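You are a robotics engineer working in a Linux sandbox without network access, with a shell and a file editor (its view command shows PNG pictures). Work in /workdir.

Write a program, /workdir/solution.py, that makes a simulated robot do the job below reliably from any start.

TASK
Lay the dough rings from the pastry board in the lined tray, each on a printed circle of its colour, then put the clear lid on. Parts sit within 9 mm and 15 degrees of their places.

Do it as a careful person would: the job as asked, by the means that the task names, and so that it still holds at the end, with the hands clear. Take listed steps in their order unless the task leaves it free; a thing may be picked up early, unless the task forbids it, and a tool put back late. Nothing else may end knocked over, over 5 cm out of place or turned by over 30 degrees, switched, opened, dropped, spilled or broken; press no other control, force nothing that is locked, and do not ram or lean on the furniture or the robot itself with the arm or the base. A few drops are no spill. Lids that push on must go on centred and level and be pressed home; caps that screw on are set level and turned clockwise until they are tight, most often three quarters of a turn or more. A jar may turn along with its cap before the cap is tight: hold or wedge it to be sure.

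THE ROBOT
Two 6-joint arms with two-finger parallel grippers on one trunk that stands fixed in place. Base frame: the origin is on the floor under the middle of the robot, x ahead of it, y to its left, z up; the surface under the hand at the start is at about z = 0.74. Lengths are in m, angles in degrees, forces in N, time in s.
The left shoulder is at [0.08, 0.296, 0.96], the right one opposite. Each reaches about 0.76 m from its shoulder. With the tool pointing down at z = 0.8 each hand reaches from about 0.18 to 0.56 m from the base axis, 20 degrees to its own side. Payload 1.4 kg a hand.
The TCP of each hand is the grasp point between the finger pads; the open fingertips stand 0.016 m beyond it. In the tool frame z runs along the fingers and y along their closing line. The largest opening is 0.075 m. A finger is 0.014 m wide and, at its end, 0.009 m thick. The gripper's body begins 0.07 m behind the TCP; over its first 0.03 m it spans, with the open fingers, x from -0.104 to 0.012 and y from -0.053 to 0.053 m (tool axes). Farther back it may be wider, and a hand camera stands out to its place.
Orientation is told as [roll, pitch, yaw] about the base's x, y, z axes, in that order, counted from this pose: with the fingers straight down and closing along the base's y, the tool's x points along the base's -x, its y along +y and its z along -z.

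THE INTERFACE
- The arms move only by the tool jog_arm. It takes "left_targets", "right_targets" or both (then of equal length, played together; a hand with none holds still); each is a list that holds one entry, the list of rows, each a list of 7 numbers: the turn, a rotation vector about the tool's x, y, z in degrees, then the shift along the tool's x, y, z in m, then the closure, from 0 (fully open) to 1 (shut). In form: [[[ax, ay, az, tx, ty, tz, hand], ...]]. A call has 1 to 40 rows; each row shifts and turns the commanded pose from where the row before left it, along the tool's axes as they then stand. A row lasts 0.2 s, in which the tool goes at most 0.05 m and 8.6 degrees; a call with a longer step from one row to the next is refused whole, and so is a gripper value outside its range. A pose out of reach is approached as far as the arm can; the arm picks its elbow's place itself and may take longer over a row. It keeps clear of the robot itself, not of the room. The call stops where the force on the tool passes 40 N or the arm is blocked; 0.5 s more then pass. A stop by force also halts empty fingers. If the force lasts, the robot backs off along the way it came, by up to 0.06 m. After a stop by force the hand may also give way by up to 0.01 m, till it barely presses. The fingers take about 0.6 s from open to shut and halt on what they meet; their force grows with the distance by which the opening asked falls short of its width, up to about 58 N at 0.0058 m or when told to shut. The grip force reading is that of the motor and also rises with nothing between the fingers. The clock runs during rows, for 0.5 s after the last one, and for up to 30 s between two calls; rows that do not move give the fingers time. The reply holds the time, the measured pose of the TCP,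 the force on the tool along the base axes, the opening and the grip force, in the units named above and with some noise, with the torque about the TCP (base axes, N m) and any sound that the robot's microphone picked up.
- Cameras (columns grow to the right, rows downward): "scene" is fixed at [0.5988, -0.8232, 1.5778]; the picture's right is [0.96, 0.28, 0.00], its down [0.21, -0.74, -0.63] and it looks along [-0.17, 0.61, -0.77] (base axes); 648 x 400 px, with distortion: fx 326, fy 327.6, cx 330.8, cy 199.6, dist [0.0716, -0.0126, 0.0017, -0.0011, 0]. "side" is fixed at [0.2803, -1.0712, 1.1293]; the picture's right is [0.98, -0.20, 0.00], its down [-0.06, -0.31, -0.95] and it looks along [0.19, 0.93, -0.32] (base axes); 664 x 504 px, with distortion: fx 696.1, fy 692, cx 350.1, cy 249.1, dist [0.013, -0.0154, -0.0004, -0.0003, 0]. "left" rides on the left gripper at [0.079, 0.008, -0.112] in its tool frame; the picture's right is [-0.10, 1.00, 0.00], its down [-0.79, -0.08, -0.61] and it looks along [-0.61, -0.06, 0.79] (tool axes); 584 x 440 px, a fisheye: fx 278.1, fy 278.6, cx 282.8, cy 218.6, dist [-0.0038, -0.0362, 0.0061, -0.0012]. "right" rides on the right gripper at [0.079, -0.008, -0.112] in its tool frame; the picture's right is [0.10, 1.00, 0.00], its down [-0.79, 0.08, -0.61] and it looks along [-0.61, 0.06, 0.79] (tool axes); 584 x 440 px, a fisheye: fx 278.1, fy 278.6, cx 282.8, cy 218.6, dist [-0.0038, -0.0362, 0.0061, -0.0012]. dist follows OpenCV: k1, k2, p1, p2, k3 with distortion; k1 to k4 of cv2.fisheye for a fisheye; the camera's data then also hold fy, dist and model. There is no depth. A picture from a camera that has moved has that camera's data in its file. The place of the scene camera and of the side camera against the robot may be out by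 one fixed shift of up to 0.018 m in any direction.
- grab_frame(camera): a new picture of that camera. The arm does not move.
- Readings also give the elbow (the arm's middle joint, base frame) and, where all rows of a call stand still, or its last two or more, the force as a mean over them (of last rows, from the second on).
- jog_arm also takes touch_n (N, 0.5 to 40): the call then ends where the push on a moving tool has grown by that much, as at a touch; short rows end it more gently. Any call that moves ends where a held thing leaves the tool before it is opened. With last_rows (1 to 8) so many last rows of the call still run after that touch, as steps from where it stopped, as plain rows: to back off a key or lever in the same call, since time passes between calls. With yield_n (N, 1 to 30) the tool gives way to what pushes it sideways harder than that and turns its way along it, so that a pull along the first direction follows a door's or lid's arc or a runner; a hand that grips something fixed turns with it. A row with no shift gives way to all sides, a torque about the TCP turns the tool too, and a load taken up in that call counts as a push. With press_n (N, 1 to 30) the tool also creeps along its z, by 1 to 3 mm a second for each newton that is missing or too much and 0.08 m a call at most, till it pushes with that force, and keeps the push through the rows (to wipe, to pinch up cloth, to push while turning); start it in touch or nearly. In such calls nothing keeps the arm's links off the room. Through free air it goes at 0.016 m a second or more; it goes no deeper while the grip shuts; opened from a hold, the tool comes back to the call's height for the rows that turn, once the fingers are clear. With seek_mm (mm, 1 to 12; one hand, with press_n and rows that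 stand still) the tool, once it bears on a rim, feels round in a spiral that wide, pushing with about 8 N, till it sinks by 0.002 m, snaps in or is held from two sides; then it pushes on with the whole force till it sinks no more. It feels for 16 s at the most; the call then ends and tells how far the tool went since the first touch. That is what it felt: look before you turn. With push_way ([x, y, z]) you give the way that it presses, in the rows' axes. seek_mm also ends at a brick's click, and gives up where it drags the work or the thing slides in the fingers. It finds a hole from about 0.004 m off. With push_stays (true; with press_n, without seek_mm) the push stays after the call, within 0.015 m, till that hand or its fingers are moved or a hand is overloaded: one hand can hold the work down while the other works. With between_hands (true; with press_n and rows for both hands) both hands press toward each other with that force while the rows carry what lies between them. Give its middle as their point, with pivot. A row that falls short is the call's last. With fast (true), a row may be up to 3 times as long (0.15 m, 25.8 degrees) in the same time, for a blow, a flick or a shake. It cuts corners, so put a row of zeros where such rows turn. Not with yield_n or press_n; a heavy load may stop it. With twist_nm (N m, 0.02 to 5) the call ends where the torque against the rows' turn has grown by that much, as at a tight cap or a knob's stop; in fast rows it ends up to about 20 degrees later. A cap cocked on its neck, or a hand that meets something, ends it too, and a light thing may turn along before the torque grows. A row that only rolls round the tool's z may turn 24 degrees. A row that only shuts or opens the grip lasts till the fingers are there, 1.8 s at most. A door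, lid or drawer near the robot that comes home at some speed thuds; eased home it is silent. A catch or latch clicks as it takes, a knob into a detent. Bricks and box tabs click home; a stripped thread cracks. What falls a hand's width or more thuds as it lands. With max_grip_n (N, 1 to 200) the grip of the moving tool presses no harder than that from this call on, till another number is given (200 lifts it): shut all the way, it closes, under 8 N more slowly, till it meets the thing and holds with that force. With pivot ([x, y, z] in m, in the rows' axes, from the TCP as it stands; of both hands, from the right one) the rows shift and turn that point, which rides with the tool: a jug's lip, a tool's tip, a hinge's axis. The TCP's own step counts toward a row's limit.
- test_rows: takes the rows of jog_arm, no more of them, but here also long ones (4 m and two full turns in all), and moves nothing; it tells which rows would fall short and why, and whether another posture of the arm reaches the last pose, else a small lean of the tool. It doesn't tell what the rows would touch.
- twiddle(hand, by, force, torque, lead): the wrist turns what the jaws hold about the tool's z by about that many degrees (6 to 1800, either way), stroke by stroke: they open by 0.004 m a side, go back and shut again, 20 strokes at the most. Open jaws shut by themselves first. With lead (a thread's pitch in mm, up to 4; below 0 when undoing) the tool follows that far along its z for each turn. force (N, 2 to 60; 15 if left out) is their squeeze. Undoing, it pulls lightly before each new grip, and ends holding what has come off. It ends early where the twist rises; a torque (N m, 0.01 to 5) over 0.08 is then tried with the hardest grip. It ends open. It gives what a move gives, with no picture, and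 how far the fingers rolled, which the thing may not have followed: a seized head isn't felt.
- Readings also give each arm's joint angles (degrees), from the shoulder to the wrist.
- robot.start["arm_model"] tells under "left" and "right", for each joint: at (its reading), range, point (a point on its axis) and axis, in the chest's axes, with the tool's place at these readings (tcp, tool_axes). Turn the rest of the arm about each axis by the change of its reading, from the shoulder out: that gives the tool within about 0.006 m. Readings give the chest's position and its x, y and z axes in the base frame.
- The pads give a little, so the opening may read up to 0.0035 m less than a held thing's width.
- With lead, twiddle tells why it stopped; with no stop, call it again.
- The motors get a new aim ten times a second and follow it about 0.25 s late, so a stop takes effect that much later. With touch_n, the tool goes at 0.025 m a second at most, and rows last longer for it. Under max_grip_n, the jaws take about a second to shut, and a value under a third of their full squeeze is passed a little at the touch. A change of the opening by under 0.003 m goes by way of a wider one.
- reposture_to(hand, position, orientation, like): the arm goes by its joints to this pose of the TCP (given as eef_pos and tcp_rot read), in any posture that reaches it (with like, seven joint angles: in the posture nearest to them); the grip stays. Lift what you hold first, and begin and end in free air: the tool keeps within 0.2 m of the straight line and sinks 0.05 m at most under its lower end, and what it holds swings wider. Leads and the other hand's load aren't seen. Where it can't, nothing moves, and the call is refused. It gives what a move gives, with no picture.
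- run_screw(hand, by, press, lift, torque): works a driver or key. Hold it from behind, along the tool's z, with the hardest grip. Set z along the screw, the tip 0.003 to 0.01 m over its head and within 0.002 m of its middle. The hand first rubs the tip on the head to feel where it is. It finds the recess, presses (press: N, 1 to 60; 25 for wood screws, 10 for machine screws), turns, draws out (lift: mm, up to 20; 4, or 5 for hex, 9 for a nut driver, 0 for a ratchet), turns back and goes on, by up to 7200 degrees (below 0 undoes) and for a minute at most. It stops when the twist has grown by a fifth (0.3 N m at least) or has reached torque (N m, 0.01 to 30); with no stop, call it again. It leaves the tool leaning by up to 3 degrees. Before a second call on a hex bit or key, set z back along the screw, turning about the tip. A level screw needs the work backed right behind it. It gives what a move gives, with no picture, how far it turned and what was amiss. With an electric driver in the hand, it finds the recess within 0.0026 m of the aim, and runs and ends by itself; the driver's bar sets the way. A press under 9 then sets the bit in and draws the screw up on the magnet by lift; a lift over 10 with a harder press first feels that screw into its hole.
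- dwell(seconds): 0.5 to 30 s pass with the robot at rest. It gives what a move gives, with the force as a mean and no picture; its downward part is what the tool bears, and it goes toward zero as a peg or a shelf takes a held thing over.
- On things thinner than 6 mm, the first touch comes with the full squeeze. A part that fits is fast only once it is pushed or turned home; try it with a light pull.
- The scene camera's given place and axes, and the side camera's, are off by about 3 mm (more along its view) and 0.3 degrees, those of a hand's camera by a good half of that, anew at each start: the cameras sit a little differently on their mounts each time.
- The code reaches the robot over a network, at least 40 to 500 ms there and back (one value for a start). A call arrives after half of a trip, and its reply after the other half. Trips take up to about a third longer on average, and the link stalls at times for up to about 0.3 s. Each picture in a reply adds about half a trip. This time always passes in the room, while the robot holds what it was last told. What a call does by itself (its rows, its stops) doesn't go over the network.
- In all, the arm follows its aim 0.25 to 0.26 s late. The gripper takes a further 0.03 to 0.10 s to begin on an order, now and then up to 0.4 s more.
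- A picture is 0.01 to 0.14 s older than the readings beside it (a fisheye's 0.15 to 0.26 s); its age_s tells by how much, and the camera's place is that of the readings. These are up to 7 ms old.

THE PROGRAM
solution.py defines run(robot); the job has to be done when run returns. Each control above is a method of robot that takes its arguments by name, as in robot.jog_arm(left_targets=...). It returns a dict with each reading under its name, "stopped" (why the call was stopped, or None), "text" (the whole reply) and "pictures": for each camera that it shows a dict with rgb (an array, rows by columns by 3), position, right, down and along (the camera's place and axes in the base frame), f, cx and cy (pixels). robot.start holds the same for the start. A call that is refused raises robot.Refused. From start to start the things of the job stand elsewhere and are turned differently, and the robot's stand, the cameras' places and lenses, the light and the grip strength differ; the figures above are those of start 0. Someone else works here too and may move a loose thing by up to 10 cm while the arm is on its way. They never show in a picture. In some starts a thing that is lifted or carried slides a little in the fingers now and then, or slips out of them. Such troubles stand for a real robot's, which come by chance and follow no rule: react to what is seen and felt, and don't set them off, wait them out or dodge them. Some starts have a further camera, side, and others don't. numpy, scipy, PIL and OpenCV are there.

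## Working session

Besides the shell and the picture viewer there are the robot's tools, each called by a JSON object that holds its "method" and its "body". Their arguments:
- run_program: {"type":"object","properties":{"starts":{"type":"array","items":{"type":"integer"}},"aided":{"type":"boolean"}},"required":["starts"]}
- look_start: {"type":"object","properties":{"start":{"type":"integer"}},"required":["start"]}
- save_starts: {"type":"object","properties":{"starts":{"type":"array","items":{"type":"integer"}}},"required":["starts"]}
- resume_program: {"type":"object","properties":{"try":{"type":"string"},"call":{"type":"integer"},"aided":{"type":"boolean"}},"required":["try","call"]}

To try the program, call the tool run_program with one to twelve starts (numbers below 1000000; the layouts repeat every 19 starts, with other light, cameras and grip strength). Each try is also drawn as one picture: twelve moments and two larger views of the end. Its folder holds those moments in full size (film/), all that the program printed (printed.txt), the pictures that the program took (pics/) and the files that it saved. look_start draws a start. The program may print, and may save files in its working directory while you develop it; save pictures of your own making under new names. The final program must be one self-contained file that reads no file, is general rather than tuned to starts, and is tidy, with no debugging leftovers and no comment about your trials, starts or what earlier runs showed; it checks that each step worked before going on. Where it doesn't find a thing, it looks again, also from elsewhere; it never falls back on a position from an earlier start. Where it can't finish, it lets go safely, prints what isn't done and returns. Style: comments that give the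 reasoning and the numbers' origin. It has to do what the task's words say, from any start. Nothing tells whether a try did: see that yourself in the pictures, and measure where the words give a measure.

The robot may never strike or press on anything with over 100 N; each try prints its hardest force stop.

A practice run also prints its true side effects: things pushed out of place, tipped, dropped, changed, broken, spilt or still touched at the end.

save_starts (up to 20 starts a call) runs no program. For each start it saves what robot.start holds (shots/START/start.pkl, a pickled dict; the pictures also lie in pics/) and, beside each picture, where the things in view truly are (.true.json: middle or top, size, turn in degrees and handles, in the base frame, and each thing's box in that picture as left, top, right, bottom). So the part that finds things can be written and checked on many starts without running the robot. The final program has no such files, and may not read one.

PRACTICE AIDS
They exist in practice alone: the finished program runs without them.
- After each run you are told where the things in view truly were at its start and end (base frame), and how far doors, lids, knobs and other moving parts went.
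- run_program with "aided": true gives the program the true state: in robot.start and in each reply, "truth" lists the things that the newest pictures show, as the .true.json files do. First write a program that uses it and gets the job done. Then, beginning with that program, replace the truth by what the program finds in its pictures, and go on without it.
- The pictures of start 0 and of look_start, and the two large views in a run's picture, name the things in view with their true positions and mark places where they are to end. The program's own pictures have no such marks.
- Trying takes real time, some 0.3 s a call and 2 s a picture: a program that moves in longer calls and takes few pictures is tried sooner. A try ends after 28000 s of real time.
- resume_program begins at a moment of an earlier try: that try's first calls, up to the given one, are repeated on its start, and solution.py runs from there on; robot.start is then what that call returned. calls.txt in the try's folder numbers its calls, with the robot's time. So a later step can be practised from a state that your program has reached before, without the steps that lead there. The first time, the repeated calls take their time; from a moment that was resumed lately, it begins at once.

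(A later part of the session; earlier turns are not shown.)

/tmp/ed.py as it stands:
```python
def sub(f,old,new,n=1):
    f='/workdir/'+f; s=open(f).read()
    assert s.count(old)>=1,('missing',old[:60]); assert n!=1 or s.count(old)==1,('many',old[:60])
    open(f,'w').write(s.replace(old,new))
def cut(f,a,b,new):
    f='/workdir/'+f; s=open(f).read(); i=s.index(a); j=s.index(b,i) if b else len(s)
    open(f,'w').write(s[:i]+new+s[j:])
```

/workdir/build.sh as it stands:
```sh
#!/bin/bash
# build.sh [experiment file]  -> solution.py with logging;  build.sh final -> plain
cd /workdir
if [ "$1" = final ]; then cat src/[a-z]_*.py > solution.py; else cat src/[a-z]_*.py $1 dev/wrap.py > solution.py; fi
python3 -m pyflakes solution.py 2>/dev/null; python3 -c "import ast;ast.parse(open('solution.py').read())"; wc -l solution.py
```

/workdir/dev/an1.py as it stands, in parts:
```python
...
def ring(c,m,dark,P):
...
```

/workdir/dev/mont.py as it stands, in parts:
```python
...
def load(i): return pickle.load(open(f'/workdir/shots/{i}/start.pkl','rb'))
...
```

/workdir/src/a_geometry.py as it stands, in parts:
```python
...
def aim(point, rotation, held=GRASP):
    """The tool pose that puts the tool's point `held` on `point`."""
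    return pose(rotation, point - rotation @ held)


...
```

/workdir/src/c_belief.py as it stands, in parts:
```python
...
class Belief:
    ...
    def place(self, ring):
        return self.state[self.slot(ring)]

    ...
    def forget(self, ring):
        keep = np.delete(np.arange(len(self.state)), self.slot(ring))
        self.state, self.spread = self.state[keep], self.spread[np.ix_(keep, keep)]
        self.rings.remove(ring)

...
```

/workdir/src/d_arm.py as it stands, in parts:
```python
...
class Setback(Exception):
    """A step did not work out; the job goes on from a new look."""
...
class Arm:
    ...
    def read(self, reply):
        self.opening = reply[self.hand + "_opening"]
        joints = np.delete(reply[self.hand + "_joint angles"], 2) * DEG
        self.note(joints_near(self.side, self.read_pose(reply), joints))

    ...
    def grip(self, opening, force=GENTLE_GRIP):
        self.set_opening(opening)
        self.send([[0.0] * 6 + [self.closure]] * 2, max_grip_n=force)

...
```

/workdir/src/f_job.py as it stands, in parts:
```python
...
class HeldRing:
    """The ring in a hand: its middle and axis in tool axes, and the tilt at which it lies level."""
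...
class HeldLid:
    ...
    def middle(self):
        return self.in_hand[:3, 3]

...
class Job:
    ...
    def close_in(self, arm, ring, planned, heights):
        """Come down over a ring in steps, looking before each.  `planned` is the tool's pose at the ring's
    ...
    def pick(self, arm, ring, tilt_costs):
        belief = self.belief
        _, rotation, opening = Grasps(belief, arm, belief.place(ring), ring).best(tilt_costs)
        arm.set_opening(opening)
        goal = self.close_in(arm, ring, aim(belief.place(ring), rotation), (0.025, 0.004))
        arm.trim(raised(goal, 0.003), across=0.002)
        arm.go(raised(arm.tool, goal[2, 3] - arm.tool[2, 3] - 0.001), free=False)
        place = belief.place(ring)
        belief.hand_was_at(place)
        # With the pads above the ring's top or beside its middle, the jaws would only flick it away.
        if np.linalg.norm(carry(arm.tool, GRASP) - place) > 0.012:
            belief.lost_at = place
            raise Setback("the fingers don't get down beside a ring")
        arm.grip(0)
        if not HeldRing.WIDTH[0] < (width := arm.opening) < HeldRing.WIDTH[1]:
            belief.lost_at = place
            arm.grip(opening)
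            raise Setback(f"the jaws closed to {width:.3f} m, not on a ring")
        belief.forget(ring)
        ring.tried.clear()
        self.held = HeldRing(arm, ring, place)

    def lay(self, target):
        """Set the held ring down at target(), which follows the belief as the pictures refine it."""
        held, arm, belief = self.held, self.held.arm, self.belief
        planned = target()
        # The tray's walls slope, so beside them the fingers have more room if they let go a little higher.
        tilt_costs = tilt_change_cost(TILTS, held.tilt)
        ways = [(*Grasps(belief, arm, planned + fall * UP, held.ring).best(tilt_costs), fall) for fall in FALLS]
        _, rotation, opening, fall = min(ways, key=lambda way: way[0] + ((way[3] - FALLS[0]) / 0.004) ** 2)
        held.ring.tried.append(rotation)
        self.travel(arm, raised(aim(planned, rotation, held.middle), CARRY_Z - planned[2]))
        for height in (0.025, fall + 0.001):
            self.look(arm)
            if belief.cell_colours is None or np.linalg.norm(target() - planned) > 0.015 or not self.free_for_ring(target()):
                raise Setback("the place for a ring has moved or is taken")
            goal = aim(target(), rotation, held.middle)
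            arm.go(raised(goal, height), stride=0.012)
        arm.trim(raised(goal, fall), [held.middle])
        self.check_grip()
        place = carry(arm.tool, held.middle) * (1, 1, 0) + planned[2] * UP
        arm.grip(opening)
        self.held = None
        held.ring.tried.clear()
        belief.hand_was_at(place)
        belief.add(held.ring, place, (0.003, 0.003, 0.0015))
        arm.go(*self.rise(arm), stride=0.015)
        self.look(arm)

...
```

```bash
cd /workdir/dev; cat > an15.py <<'E'
import glob,re,sys,pickle,numpy as np
np.set_printoptions(precision=1,suppress=True,linewidth=200)
R=[]
for f in sorted(sum((glob.glob(f'/workdir/runs/{p}_*/events.txt') for p in sys.argv[1:]),[])):
    T=open(f).read().split('\n'); L=pickle.load(open(f.replace('events.txt','log.pkl'),'rb'))['log']
    for i,l in enumerate(T):
        m=re.search(r'held \[(.*?)\] (-?\d+)',l)
        if not m: continue
        h=np.array(m[1].split(),float); t=np.radians(float(m[2])); n=int(l.split()[0])
        pk=[x for x in T[max(i-8,0):i] if 'PICK' in x][-1]; yaw=np.radians(float(pk.split('yaw/tilt')[1].split()[0])); hand=pk.split()[3]
        tr=re.search(r'-> \[(.*?)\]',T[i-2]); 
        if not tr: continue
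        tr=np.array(tr[1].split(),float); out=np.array([np.cos(yaw),np.sin(yaw),0])
        P=[np.array(L[n-k][2][hand+'_eef_pos'])*1000 for k in (3,2,1)] if all(hand+'_eef_pos' in L[n-k][2] for k in (3,2,1)) else None
        if P is None: continue
        x,z=h[0],h[2]-9
        d,hh=x*np.cos(t)-z*np.sin(t),x*np.sin(t)+z*np.cos(t)
        F=[np.array(L[n-k][2][hand+'_force']) for k in (3,2,1)]
        R.append((np.degrees(t),hand=='left',tr@out,tr[2]+3,(P[1]-P[0])@out,(P[1]-P[0])[2],(P[2]-P[1])@out,(P[2]-P[1])[2],d,hh,F[1][2]-F[0][2]))
R=np.array(R)
print('trim d,h | descent d,h | grip d,h | final d,h | dFz')
for arm in (0,1):
  for a,b in ((-40,10),(10,25),(25,36),(36,60)):
    k=(R[:,0]>=a)&(R[:,0]<b)&(R[:,1]==arm); print('RL'[arm],a,b,k.sum(),R[k,2:].mean(0),'sd',R[k,2:].std(0))
E
python3 an15.py 018 020
```

```text
Traceback (most recent call last):
  File "/workdir/dev/an15.py", line 5, in <module>
    T=open(f).read().split('\n'); L=pickle.load(open(f.replace('events.txt','log.pkl'),'rb'))['log']
                                                ~~~~^^^^^^^^^^^^^^^^^^^^^^^^^^^^^^^^^^^^^^^^
FileNotFoundError: [Errno 2] No such file or directory: '/workdir/runs/018_start100/log.pkl'
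```

```bash
cd /workdir/dev; ls ../runs/0{18,20,22}_*/log.pkl; df -h /workdir | tail -1; sed -i "s/    T=open(f).read().split('\\\\n'); L=/    if not os.path.exists(f.replace('events.txt','log.pkl')): continue\n&/; s/^import glob/import os,glob/" an15.py; python3 an15.py 018 020
```

```text
../runs/020_start114/log.pkl
../runs/020_start115/log.pkl
../runs/020_start116/log.pkl
../runs/020_start119/log.pkl
../runs/020_start122/log.pkl
../runs/020_start124/log.pkl
../runs/020_start125/log.pkl
../runs/020_start129/log.pkl
../runs/022_start125/log.pkl
/dev/vda        252G  3.8G   78G   5% /
trim d,h | descent d,h | grip d,h | final d,h | dFz
R -40 10 0 [nan nan nan nan nan nan nan nan nan] sd [nan nan nan nan nan nan nan nan nan]
R 10 25 34 [-0.3  3.8  0.1 -3.1  0.8 -0.3  0.7  0.4  2.3] sd [0.7 0.8 0.7 1.3 0.8 0.5 1.1 1.4 1.6]
R 25 36 31 [ 0.3  3.9  0.6 -3.2  1.4 -0.5  2.4  0.4  2.7] sd [0.9 1.2 1.  2.  0.9 1.4 1.6 1.4 2.4]
R 36 60 17 [ 0.3  3.8  0.7 -3.5  1.   0.1  2.3  0.6  2.3] sd [0.6 1.2 1.2 2.6 1.  0.5 1.6 1.5 2.6]
L -40 10 7 [ 0.   4.3  0.8 -4.8 -0.5 -1.   0.3 -1.4  0.6] sd [0.6 0.4 1.1 0.6 0.4 0.5 1.6 0.6 1.2]
L 10 25 24 [-0.3  3.5 -0.5 -4.   0.3 -0.4 -0.4 -0.7  2. ] sd [0.8 1.  1.  1.7 0.8 0.3 1.5 2.  1.9]
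L 25 36 19 [-0.1  3.8  0.6 -2.8  1.2 -0.2  1.9  1.   2.6] sd [1.1 1.3 1.1 1.5 1.1 0.2 2.7 2.2 1.8]
L 36 60 16 [ 0.   3.9  1.3 -1.6  1.7 -0.4  3.1  2.   2.2] sd [0.8 1.  1.3 1.8 1.3 1.  1.8 1.9 2. ]ls: cannot access '../runs/018_*/log.pkl': No such file or directory
/workdir/dev/an15.py:25: RuntimeWarning: Mean of empty slice.
  k=(R[:,0]>=a)&(R[:,0]<b)&(R[:,1]==arm); print('RL'[arm],a,b,k.sum(),R[k,2:].mean(0),'sd',R[k,2:].std(0))
numpy/_core/_methods.py:136: RuntimeWarning: invalid value encountered in divide
  ret = um.true_divide(
numpy/_core/_methods.py:222: RuntimeWarning: Degrees of freedom <= 0 for slice
  ret = _var(a, axis=axis, dtype=dtype, out=out, ddof=ddof,
numpy/_core/_methods.py:180: RuntimeWarning: invalid value encountered in divide
  arrmean = um.true_divide(arrmean, div, out=arrmean,
numpy/_core/_methods.py:211: RuntimeWarning: invalid value encountered in divide
  ret = um.true_divide(
```

```bash
cd /workdir; cp -r src /tmp/src_bak6; cat /tmp/ed.py; cat dev/e7.py; cat dev/e8.py
```

```text
def sub(f,old,new,n=1):
    f='/workdir/'+f; s=open(f).read()
    assert s.count(old)>=1,('missing',old[:60]); assert n!=1 or s.count(old)==1,('many',old[:60])
    open(f,'w').write(s.replace(old,new))
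def cut(f,a,b,new):
    f='/workdir/'+f; s=open(f).read(); i=s.index(a); j=s.index(b,i) if b else len(s)
    open(f,'w').write(s[:i]+new+s[j:])

# full job; the believed tray (with the rings in it) is displaced three times, as if someone had moved the real one
_job_run=run
def run(robot):
    rng=np.random.default_rng(int(robot.start['left_eef_pos'][0]*1e4)); n={'pick':0,'lid':0}
    def shove(B,d,yaw):
        c=B.cells().mean(0); box=B.tray_box(); box=(box[0].copy(),box[1],box[2])
        for r in B.rings:
            if box_distance(B.place(r),box)<0: B.state[B.slot(r)]=c+turn(2,yaw)@(B.place(r)-c)+(*d,0)
        B.state[TRAY][:3]+=(*d,yaw); ev('SHOVE',np.array(d)*1000,yaw/DEG); print('%.0f'%ROB.t,'shove',np.array(d)*1000,round(yaw/DEG))
    def rand():
        a=rng.uniform(0,2*np.pi); return rng.uniform(.02,.09)*np.array([np.cos(a),abs(np.sin(a))*-1]),rng.choice([0,rng.uniform(-8,8)*DEG])
    pick,take=Job.pick,Job.take_lid; k1,k2=rng.integers(1,5),rng.integers(7,14)
    def pick2(s,*a):
        pick(s,*a); n['pick']+=1
        if n['pick']==k1: shove(s.belief,*rand())
        if n['pick']==k2: shove(s.belief,*(rand() if rng.random()<.5 else ((rng.choice([-.0587,.0587]),0),0)))
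    def take2(s,lid):
        take(s,lid); n['lid']+=1
        if n['lid']==1: shove(s.belief,*(rand() if rng.random()<.6 else ((rng.choice([-.0587,.0587]),0),0)))
    Job.pick,Job.take_lid=pick2,take2
    _job_run(robot)

# stand rings on their edge, then let the job's own steps find and topple them
def run(robot):
    rng=np.random.default_rng(int(robot.start['left_eef_pos'][0]*1e4))
    job=Job(robot); job.survey(); B=job.belief
    for k in range(4):
        opts=[]
        for arm in job.arms:
            for r in job.loose_rings():
                tc=np.where(TILTS>42*DEG,0,NO_WAY); c=Grasps(B,arm,B.place(r),r).best(tc)[0]
                if c<12: opts.append((c+rng.uniform(0,6),arm,r,tc))
        if not opts: break
        _,arm,ring,tc=min(opts,key=lambda o:o[0])
        if not attempt(job.pick,arm,ring,tc): job.recover(); continue
        h=job.held; best=None
        for _ in range(1500):
            p=np.array([rng.uniform(.25,.55),rng.uniform(-.02,.4),0]); lev,flat=B.level_at(p)
            if not flat or box_distance(p,B.tray_box())<.04: continue
            p[2]=lev+RING_RADIUS; reach=p-column_of(arm.side)
            R=heading(np.arctan2(reach[1],reach[0])+rng.uniform(-80,80)*DEG,h.tilt-87*DEG); T=aim(p,R,h.middle)
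            if reach_cost(B,arm,T[None])[0]>3: continue
            pts=carry(T,np.r_[finger_points(.07).reshape(-1,3),BODY_POINTS])
            if room_at(B,pts,.748).min()<.003 or room_at(B,p-.02*UP,.757)<.035 or room_from_robot(pts)<.03: continue
            best=T; break
        if best is None: print('no place'); job.put_back(); job.step_with_rings(); continue
        def stand():
            job.travel(arm,raised(best,.06)); arm.go(raised(best,.004),stride=.012); arm.go(raised(best,-.003),stride=.006,free=False); arm.grip(.07); job.lose_hold(); arm.go(raised(arm.tool,.07),stride=.012)
        if not attempt(stand): job.recover()
        if job.held: job.put_back()
        t=robot.grab_frame(camera='scene'); st=[np.round(np.array(x['centre'])*1000) for x in t['truth'] if 'ring' in x['name'] and x['centre'][2]>.762]
        ev('STOOD',p*1000,best[:3,:3]@h.axis,st); n0=job.pushes
        for i in range(8):
            if len(B.rings)>=15 and B.lost_at is None: break
            if B.lost_at is not None or B.standing: 
                if not attempt(job.step_with_rings): job.recover()
            elif i<6: job.survey()
        t=robot.grab_frame(camera='scene'); st2=[np.round(np.array(x['centre'])*1000) for x in t['truth'] if 'ring' in x['name'] and x['centre'][2]>.762]
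        print('%.0f'%ROB.t,COLOURS[ring.colour],'standing',*st,'pushes',job.pushes-n0,'steps',i,'rings',len(B.rings),'still',*st2); job.pushes=0
    job.park(job.active)
```

```bash
cd /workdir; cat src/b_vision.py
```

```text
# ---------------------------------------------------------------- pictures

AROUND = np.linspace(0, 2 * np.pi, 48, endpoint=False)
SPOKES = np.stack([np.cos(AROUND), np.sin(AROUND), 0 * AROUND], -1)


def grey_of(rgb):
    """A camera's colour cast: the commonest (log R/G, log B/G) in a wide view, which is the grey table and wall."""
    pixels = rgb[::3, ::3].reshape(-1, 3).astype(float)
    pixels = pixels[(pixels.min(1) > 50) & (pixels.max(1) < 240)]
    if len(pixels) < 100:
        return np.zeros(2)
    chroma = np.log(pixels[:, [0, 2]] / pixels[:, [1]])
    mode = np.median(chroma, 0)
    for radius in (0.15, 0.1, 0.06, 0.06):
        distance = np.linalg.norm(chroma - mode, axis=1)
        mode = np.median(chroma[distance <= max(radius, distance.min())], 0)
    return mode


def robust_solve(rows, misses, usable, scale, stiffness):
    """Least squares that sheds misses well over `scale`; `stiffness` holds each unknown near zero."""
    weights = usable.astype(float)
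    for width in (4, 3, 2, 1, 1, 1):
        weighted = rows * weights[:, None]
        solution = np.linalg.solve(weighted.T @ rows + np.diag(stiffness), weighted.T @ misses)
        left = misses - rows @ solution
        weights = usable / (1 + (left / (width * scale)) ** 2) ** 2
    return solution, usable & (np.abs(left) < 1.5 * scale)


def peak_offsets(profiles, steps):
    """Where along each profile its highest value lies, refined by a parabola."""
    top = profiles[:, 1:-1].argmax(1) + 1
    before, at, after = (profiles[np.arange(len(top)), top + k] for k in (-1, 0, 1))
    refine = np.clip((before - after) / (2 * (before - 2 * at + after) - 1e-9), -1, 1)
    return steps[top] + refine * (steps[1] - steps[0])


def rounded_rectangle(half, corner, count):
    """Points round a rectangle with rounded corners, `count` on each side, and their outward normals."""
    points, normals = [], []
    for quarter in turn(2, np.arange(4) * np.pi / 2):
        inner = np.r_[np.abs(half @ quarter[:2, :2]) - corner, 0]
        for along, angle in [(a, 0) for a in np.linspace(-1, 1, count)] + [(1, 30 * DEG), (1, 60 * DEG)]:
            normals.append(quarter @ turn(2, angle)[:, 0])
            points.append(quarter @ (inner * (1, along, 0)) + corner * normals[-1])
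    return np.array(points), np.array(normals)


def lid_edges():
    """The edges of the lid's blue parts (rim outside and inside, handle) in its own axes:
    points, normals away from the blue, and the heights of each edge's foot and top."""
    parts = ((LID_HALF, LID_CORNER, 21, 1, -0.0007, 0.0007), (LID_HALF - LID_RIM, LID_CORNER - LID_RIM, 21, -1, -0.0007, 0.0007),
             (HANDLE_HALF, 0.004, 5, 1, 0.005, HANDLE_TOP))
    edges = []
    for half, corner, count, sign, foot, top in parts:
        points, normals = rounded_rectangle(half, corner, count)
        edges.append((points, sign * normals, np.tile((foot, top), (len(points), 1))))
    return [np.concatenate(column) for column in zip(*edges)]


class View:
    """One picture of a hand camera, with the camera's pose as far as it is known."""

    def __init__(self, picture, grey, camera):
        self.camera = camera
        self.focal = np.array([picture["f"], picture["fy"]])
        self.centre = np.array([picture["cx"], picture["cy"]])
        self.distortion = np.asarray(picture["dist"], float)
        self.grey = np.float32(grey)
        self.rgb = cv2.GaussianBlur(picture["rgb"].astype(np.float32), (0, 0), 0.6) + 2
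        self.tell_colours()
        # The fisheye's picture ends in a black rim at about 290 px from its middle.
        v, u = np.indices(self.blue.shape)
        self.clear = (np.hypot(u - self.centre[0], v - self.centre[1]) < 1.03 * self.focal[0]).astype(np.float32)

    def tell_colours(self):
        """Soft masks.  Log colour ratios do not change with shadow.  Against grey, (red, blue) is about
        (.05, -.20) on plain dough, (.33, -.26) on cocoa, (-.18, -.56) on pandan, (.16, -.25) on the
        board's wood and (-.5, .4) on the lid's rim."""
        self.log = np.log(self.rgb + 6)
        green = self.rgb[..., 1]
        red = np.log(self.rgb[..., 0] / green) - self.grey[0]
        blue = np.log(self.rgb[..., 2] / green) - self.grey[1]
        lit = ramp(green, 12, 26)
        plain = ramp(red, 0.15, 0.07) * ramp(red, -0.1, -0.03) * ramp(blue, -0.05, -0.13) * ramp(blue, -0.42, -0.32)
        # The blurred edges of yellow print have that hue too, but are thin; so have a ring's shadow
        # and its mirror image in the tray's wall, but these are half as bright as the ring beside them.
        plain = cv2.morphologyEx(plain * ramp(green / np.percentile(green, 70), 0.35, 0.6), cv2.MORPH_OPEN, np.ones((3, 3)))
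        brightest = cv2.dilate(green * ramp(plain, 0.2, 0.6), np.ones((31, 31))) + 1
        self.dough = [
            plain * ramp(green / brightest, 0.52, 0.7),
            ramp(red, 0.19, 0.29) * ramp(blue, -0.5, -0.42) * ramp(blue, 0.1, 0.0) * lit,
            ramp(red, -0.02, -0.13) * ramp(blue, -0.2, -0.4) * lit]
        self.wood = ramp(red, 0.06, 0.11) * ramp(blue, -0.1, -0.17)
        self.blue = ramp(blue - red, 0.25, 0.65) * ramp(blue, 0.05, 0.25) * ramp(red, 0, -0.2) * lit

    def see_through(self, lid):
        """Take off the haze of the lid's pane: a bluish 0.3 of the brightness that paper has under it."""
        pane = self.area(carry(lid, rounded_rectangle(LID_HALF - LID_RIM, LID_CORNER - LID_RIM, 21)[0])) & (self.clear > 0)
        if pane.any():
            tint = np.exp([self.grey[0] - 0.13, 0, self.grey[1] + 0.13])
            self.rgb[pane] = np.maximum(self.rgb[pane] - 0.3 * np.percentile(self.rgb[pane, 1], 75) * tint, 2)
            self.clear[cv2.dilate(self.blue, np.ones((3, 3))) > 0.5] = 0
            self.tell_colours()

    @property
    def eye(self):
        return self.camera[:3, 3]

    def project(self, points):
        local = (points - self.eye) @ self.camera[:3, :3]
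        off_axis = np.hypot(local[..., 0], local[..., 1]) + 1e-12
        angle = np.minimum(np.arctan2(off_axis, local[..., 2]), 1.5)
        bent = angle * np.polyval([*self.distortion[::-1], 1], angle**2)
        return local[..., :2] * (bent / off_axis)[..., None] * self.focal + self.centre

    def sample(self, image, points):
        pixels = self.project(points).astype(np.float32)
        return cv2.remap(np.asarray(image, np.float32), pixels[..., 0], pixels[..., 1], cv2.INTER_LINEAR)

    def area(self, outline):
        """The pixels inside an outline, whose points lie close enough to follow the fisheye's bending."""
        return cv2.fillPoly(np.zeros_like(self.clear), [np.round(self.project(outline)).astype(np.int32)], 1) > 0

    def hide(self, points):
        """Leave out the part of the picture that something with these corner points covers."""
        hull = cv2.convexHull(np.round(self.project(points)).astype(np.int32))
        cv2.fillConvexPoly(self.clear, hull, 0)
        cv2.polylines(self.clear, [hull], True, 0, 5)

    def slant(self, points):
        """Angle from the vertical under which the points are seen."""
        return np.arccos(unit(self.eye - points)[..., 2])

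    def on_level(self, point, z):
        """Where the line of sight through a point meets the height z."""
        return self.eye + (point - self.eye) * (z - self.eye[2]) / (point[2] - self.eye[2])

    def plan_grid(self, z, cell):
        """Points at height z over what the camera sees steeply enough."""
        extent = np.clip(1.8 * (self.eye[2] - z) + 0.04, 0.1, 0.6)
        reach = np.arange(-extent, extent, cell)
        return np.stack(np.broadcast_arrays(self.eye[0] + reach, self.eye[1] + reach[:, None], z), -1)

    def spots(self, images, z, bands, least):
        """Middles of round patterns in the plan view of each image at height z, as (image's index, point).

        bands lists the pattern as (inner radius, outer radius, weight of the mean over that band).
        """
        cell = 0.002
        grid = self.plan_grid(z, cell)
        clear = self.sample(self.clear, grid)
        radius = np.hypot(*np.mgrid[-18:19, -18:19]) * cell
        kernel = sum(weight * (band := (radius >= inner) & (radius < outer)) / band.sum() for inner, outer, weight in bands)
        found = []
        for index, image in enumerate(images):
            score = cv2.filter2D(self.sample(image, grid) * clear, -1, kernel)
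            peaks = (score >= cv2.dilate(score, np.ones((17, 17)))) & (score > least)
            found += [(index, point) for point in grid[peaks][np.argsort(-score[peaks])[:40]]]
        return found

    def ring_outline(self, middle, axis):
        """Points on the silhouette of a ring, and the silhouette's outward normals there."""
        sight = unit(middle - self.eye)
        across = unit(np.cross(sight, self.camera[:3, 1]))
        normals = SPOKES[:, :1] * across + SPOKES[:, 1:2] * np.cross(sight, across)
        for _ in range(3):
            along = (normals @ axis)[:, None]
            flat = normals - along * axis
            tube = np.sqrt(TUBE_WIDTH**2 * (1 - along**2) + (TUBE_HEIGHT * along) ** 2)
            points = middle + RING_CORE * unit(flat) + (TUBE_WIDTH**2 * flat + TUBE_HEIGHT**2 * along * axis) / tube
            rays = unit(points - self.eye)
            normals = unit(normals - (normals * rays).sum(1, keepdims=True) * rays)
        return points, normals

    def fit_ring(self, colour, middle, axis=UP):
        """Fit a ring's silhouette near `middle`.  Gives its middle (the range comes from its size)
        and the share of the outline that agrees, or None."""
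        steps = np.linspace(-0.006, 0.006, 31)
        for _ in range(3):
            points, normals = self.ring_outline(middle, axis)
            probes = points[:, None] + normals[:, None] * steps[:, None]
            dough = self.sample(self.dough[colour], probes)
            fall = cv2.GaussianBlur(-np.gradient(dough, axis=1), (9, 1), 1.5)
            usable = ((dough[:, :10].mean(1) > 0.4) & (dough[:, -6:].mean(1) < 0.35)
                      & (self.sample(self.clear, probes[:, 10:21]).min(1) > 0.5))
            if usable.sum() < 14:
                return None
            distance = np.linalg.norm(middle - self.eye)
            shift, agree = robust_solve(normals, peak_offsets(fall, steps), usable,
                                        0.0005 + 0.5 * distance / self.focal[0], np.full(3, 0.002))
            middle = middle + shift
        # An outline seen from one side only would trade place against size.
        if np.linalg.norm(SPOKES[agree].sum(0)) > 0.55 * agree.sum():
            return None
        return middle, agree.mean()

    def on_ring(self, image, middle):
        """The mean of an image over the top of a ring at this place."""
        return self.sample(image, (middle + RING_CORE * SPOKES)[None]).mean()

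    def lacks_ring(self, colour, middle):
        """Whether a ring at this place would be in the picture, and its colour isn't there."""
        return self.on_ring(self.clear, middle) > 0.8 and self.on_ring(self.dough[colour], middle) < 0.15

    def rings(self, expected):
        """All rings in view as (colour, middle, share of the outline seen); `expected` are further places to try."""
        bands = ((0.011, 0.023, 1), (0, 0.005, -0.3), (0.029, 0.036, -0.7))
        found = []
        for colour, seed in self.spots(self.dough, BOARD_Z + 0.004, bands, 0.3) + expected:
            limit = 80 * DEG if np.linalg.norm(seed - self.eye) < 0.25 else 68 * DEG
            if self.slant(seed) > limit or any(np.linalg.norm(self.on_level(f[1], seed[2]) - seed) < 0.02 for f in found):
                continue
            fit = self.fit_ring(colour, seed)
            if fit and fit[1] > 0.4 and 0.85 < np.linalg.norm(fit[0] - self.eye) / np.linalg.norm(seed - self.eye) < 1.2:
                found.append((colour, *fit))
        return found

    def standing_rings(self, lying):
        """The rings that stand on their edge, as (middle, axis); `lying` are the middles of those that don't."""
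        z, found = (TABLE_Z + BOARD_Z) / 2 + RING_RADIUS, []
        for colour, seed in self.spots(self.dough, z, ((0, 0.013, 0.4), (0, 0.027, 0.6), (0.032, 0.036, -1)), 0.25):
            if self.slant(seed) < 60 * DEG and all(np.linalg.norm(self.on_level(p, z) - seed) > 0.03 for p in lying):
                fits = [(*fit, axis) for axis in SPOKES[:24:2] if (fit := self.fit_ring(colour, seed, axis))]
                middle, share, axis = max(fits, key=lambda fit: fit[1], default=(seed, 0, UP))
                # Only within 25 degrees of edge on does it look narrower than a lying ring can.
                if share > 0.68 and abs(unit(seed - self.eye) @ axis) < 0.42 and abs(middle[2] - z) < 0.15 * (self.eye[2] - z):
                    found.append((self.on_level(middle, z), axis))
        return found

    def fit_circle(self, middle):
        """Fit a printed circle near `middle`: its colour, middle and the share of its line seen, or None."""
        steps, radius = np.linspace(-0.004, 0.004, 33), CIRCLE_RADIUS
        for _ in range(3):
            probes = middle + SPOKES[:, None] * (radius + steps[:, None])
            # All three inks are dark in blue, and the paper is bright.
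            ink = cv2.GaussianBlur(-self.sample(self.log[..., 2], probes), (17, 1), 3)
            usable = ((ink.max(1) > ink[:, 0] + 0.08) & (ink.max(1) > ink[:, -1] + 0.04)
                      & (self.sample(self.clear, probes).min(1) > 0.5))
            if usable.sum() < 24:
                return None
            shift, agree = robust_solve(np.c_[SPOKES[:, :2], np.ones(len(SPOKES))], peak_offsets(ink, steps),
                                        usable, 0.0007, np.full(3, 0.01))
            middle, radius = middle + (*shift[:2], 0), radius + shift[2]
        if agree.mean() < 0.6 or abs(radius / CIRCLE_RADIUS - 1) > 0.12:
            return None
        line, paper = self.sample(self.log, middle + SPOKES[agree] * np.array([radius, 0.6 * radius])[:, None, None])
        red, green, blue = np.median(paper - line, 0)   # what the ink takes from the paper's light
        colour = 2 if red > green else 0 if green < 0.55 * blue else 1
        return (colour, middle, agree.mean()) if blue > 0.1 else None

    def circles(self, rings):
        """All printed circles in view that no ring lies on."""
        lines = np.minimum(cv2.morphologyEx(self.log[..., 2], cv2.MORPH_BLACKHAT, np.ones((11, 11))), 0.3)
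        covered = [self.on_level(middle, TRAY_FLOOR_Z + TUBE_HEIGHT) for _, middle, _ in rings]
        found = []
        for _, seed in self.spots([lines], TRAY_FLOOR_Z, ((0.024, 0.028, 1), (0.009, 0.02, -1)), 0.07):
            free = all(np.linalg.norm(seed - c) > 0.04 for c in covered)
            if free and self.slant(seed) < 62 * DEG and (fit := self.fit_circle(seed)):
                found.append(fit)
        return found

    def spot_lid(self, z):
        """The pose at which a lid at height z best covers the blue in the picture, or None."""
        cell = 0.004
        grid = self.plan_grid(z, cell)
        blue = self.sample(self.blue * self.clear, grid)
        around = np.stack(np.mgrid[-60:61, -60:61][::-1], -1) * cell
        best = 0.3, None
        for yaw in np.arange(-90, 90, 3) * DEG:
            edge = box_distance(around, (0, yaw, LID_HALF - LID_CORNER)) - LID_CORNER
            parts = ((np.abs(edge + LID_RIM / 2) < 0.005, 0.8), (box_distance(around, (0, yaw, HANDLE_HALF)) < 0, 0.2),
                     ((edge < -0.035) & (edge > -0.09), -1))
            score = cv2.filter2D(blue, -1, sum(weight * part / part.sum() for part, weight in parts),
                                 borderType=cv2.BORDER_CONSTANT)
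            if score.max() > best[0]:
                best = score.max(), pose(turn(2, yaw), grid.reshape(-1, 3)[score.argmax()])
        return best[1]

    def fit_lid(self, lid, doubt):
        """Fit the lid's edges near a pose that may be off by `doubt` (shift and turn, in the lid's axes).
        Gives the pose and how many points of its edges agree with it, or (None, 0) if too few do."""
        points, normals, heights = lid_edges()
        guess = lid
        for span in (0.012, 0.009, 0.005, 0.004, 0.004):
            eye = carry(np.linalg.inv(lid), self.eye)
            # An edge that faces the camera shows its foot, one that faces away its top.
            at = points + np.where(((eye - points) * normals).sum(1) > 0, *heights.T)[:, None] * UP
            steps = np.linspace(-span, span, 41)
            probes = carry(lid, at[:, None] + normals[:, None] * steps[:, None])
            fall = cv2.GaussianBlur(-np.gradient(self.sample(self.blue, probes), axis=1), (9, 1), 1.5)
            in_view = self.sample(self.clear, probes).min(1) > 0.5
            usable = in_view & (fall.max(1) > 0.06)
            # What an edge's picture measures is the shift across both the edge and the line of sight.
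            across = unit(np.cross(np.cross(UP, normals), at - eye))
            misses = peak_offsets(fall, steps) * (across * normals).sum(1)
            rotation, shift = difference(guess, lid)
            rows, so_far = np.c_[across, np.cross(at, across)], np.r_[shift, rotation]
            # Neighbouring points err together, so each counts as no better than 2 mm against the doubt.
            step, agree = robust_solve(rows, misses + rows @ so_far, usable, 0.0004 + span / 8, (0.002 / np.array(doubt)) ** 2)
            lid = guess @ small_pose(step)
        if agree.sum() < max(40, 0.5 * in_view.sum()) or (np.abs(normals[agree, :2]) > 0.8).sum(0).min() < 4:
            return None, 0
        return lid, agree.sum()

    def find_lid(self):
        """The pose of a lid on the table, on the tray or leaning between them, or None."""
        fits = []
        for z in (TABLE_Z + LID_LIP, TRAY_TOP_Z):
            fit = self.spot_lid(z), 0
            for _ in range(3):   # each fit mends some of what a poor first guess left
                fit = fit if fit[0] is None else self.fit_lid(fit[0], (0.02, 0.02, 0.02, 0.1, 0.1, 0.1))
            fits.append(fit)
        return max(fits, key=lambda fit: fit[1])[0]
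```

```bash
cd /workdir; python3 - <<'E'
exec(open('/tmp/ed.py').read())
sub('src/f_job.py','''        goal = self.close_in(arm, ring, aim(belief.place(ring), rotation), (0.025, 0.004))
''','''        # Slanting fingertips that touch down skid ahead by up to 3 mm, so they start that far back.
        skid = 0.004 * rotation[:, 2] * (1, 1, 0)
        goal = self.close_in(arm, ring, aim(belief.place(ring) - skid, rotation), (0.025, 0.004))
''')
cut('src/f_job.py','''        if not HeldRing.WIDTH[0] < (width := arm.opening) < HeldRing.WIDTH[1]:''','''    def lay(self''','''        held, width = HeldRing(arm, ring, place), arm.opening
        # The pads end 7 mm from their middle; a ring near their edge slips out, so it is rather taken anew.
        at_edge = abs(held.middle[0]) > 0.0055 + 0.001 * ring.failures
        if at_edge or not held.WIDTH[0] < width < held.WIDTH[1]:
            belief.lost_at = place
            arm.grip(opening)
            raise Setback(f"the jaws closed to {width:.3f} m, not well on a ring")
        belief.forget(ring)
        ring.tried.clear()
        self.held = held

''')
E
./build.sh; for n in 152 171 190 209; do python3 -c "print($n%19)"; done
```

```text
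1978 solution.py
0
0
0
0
```

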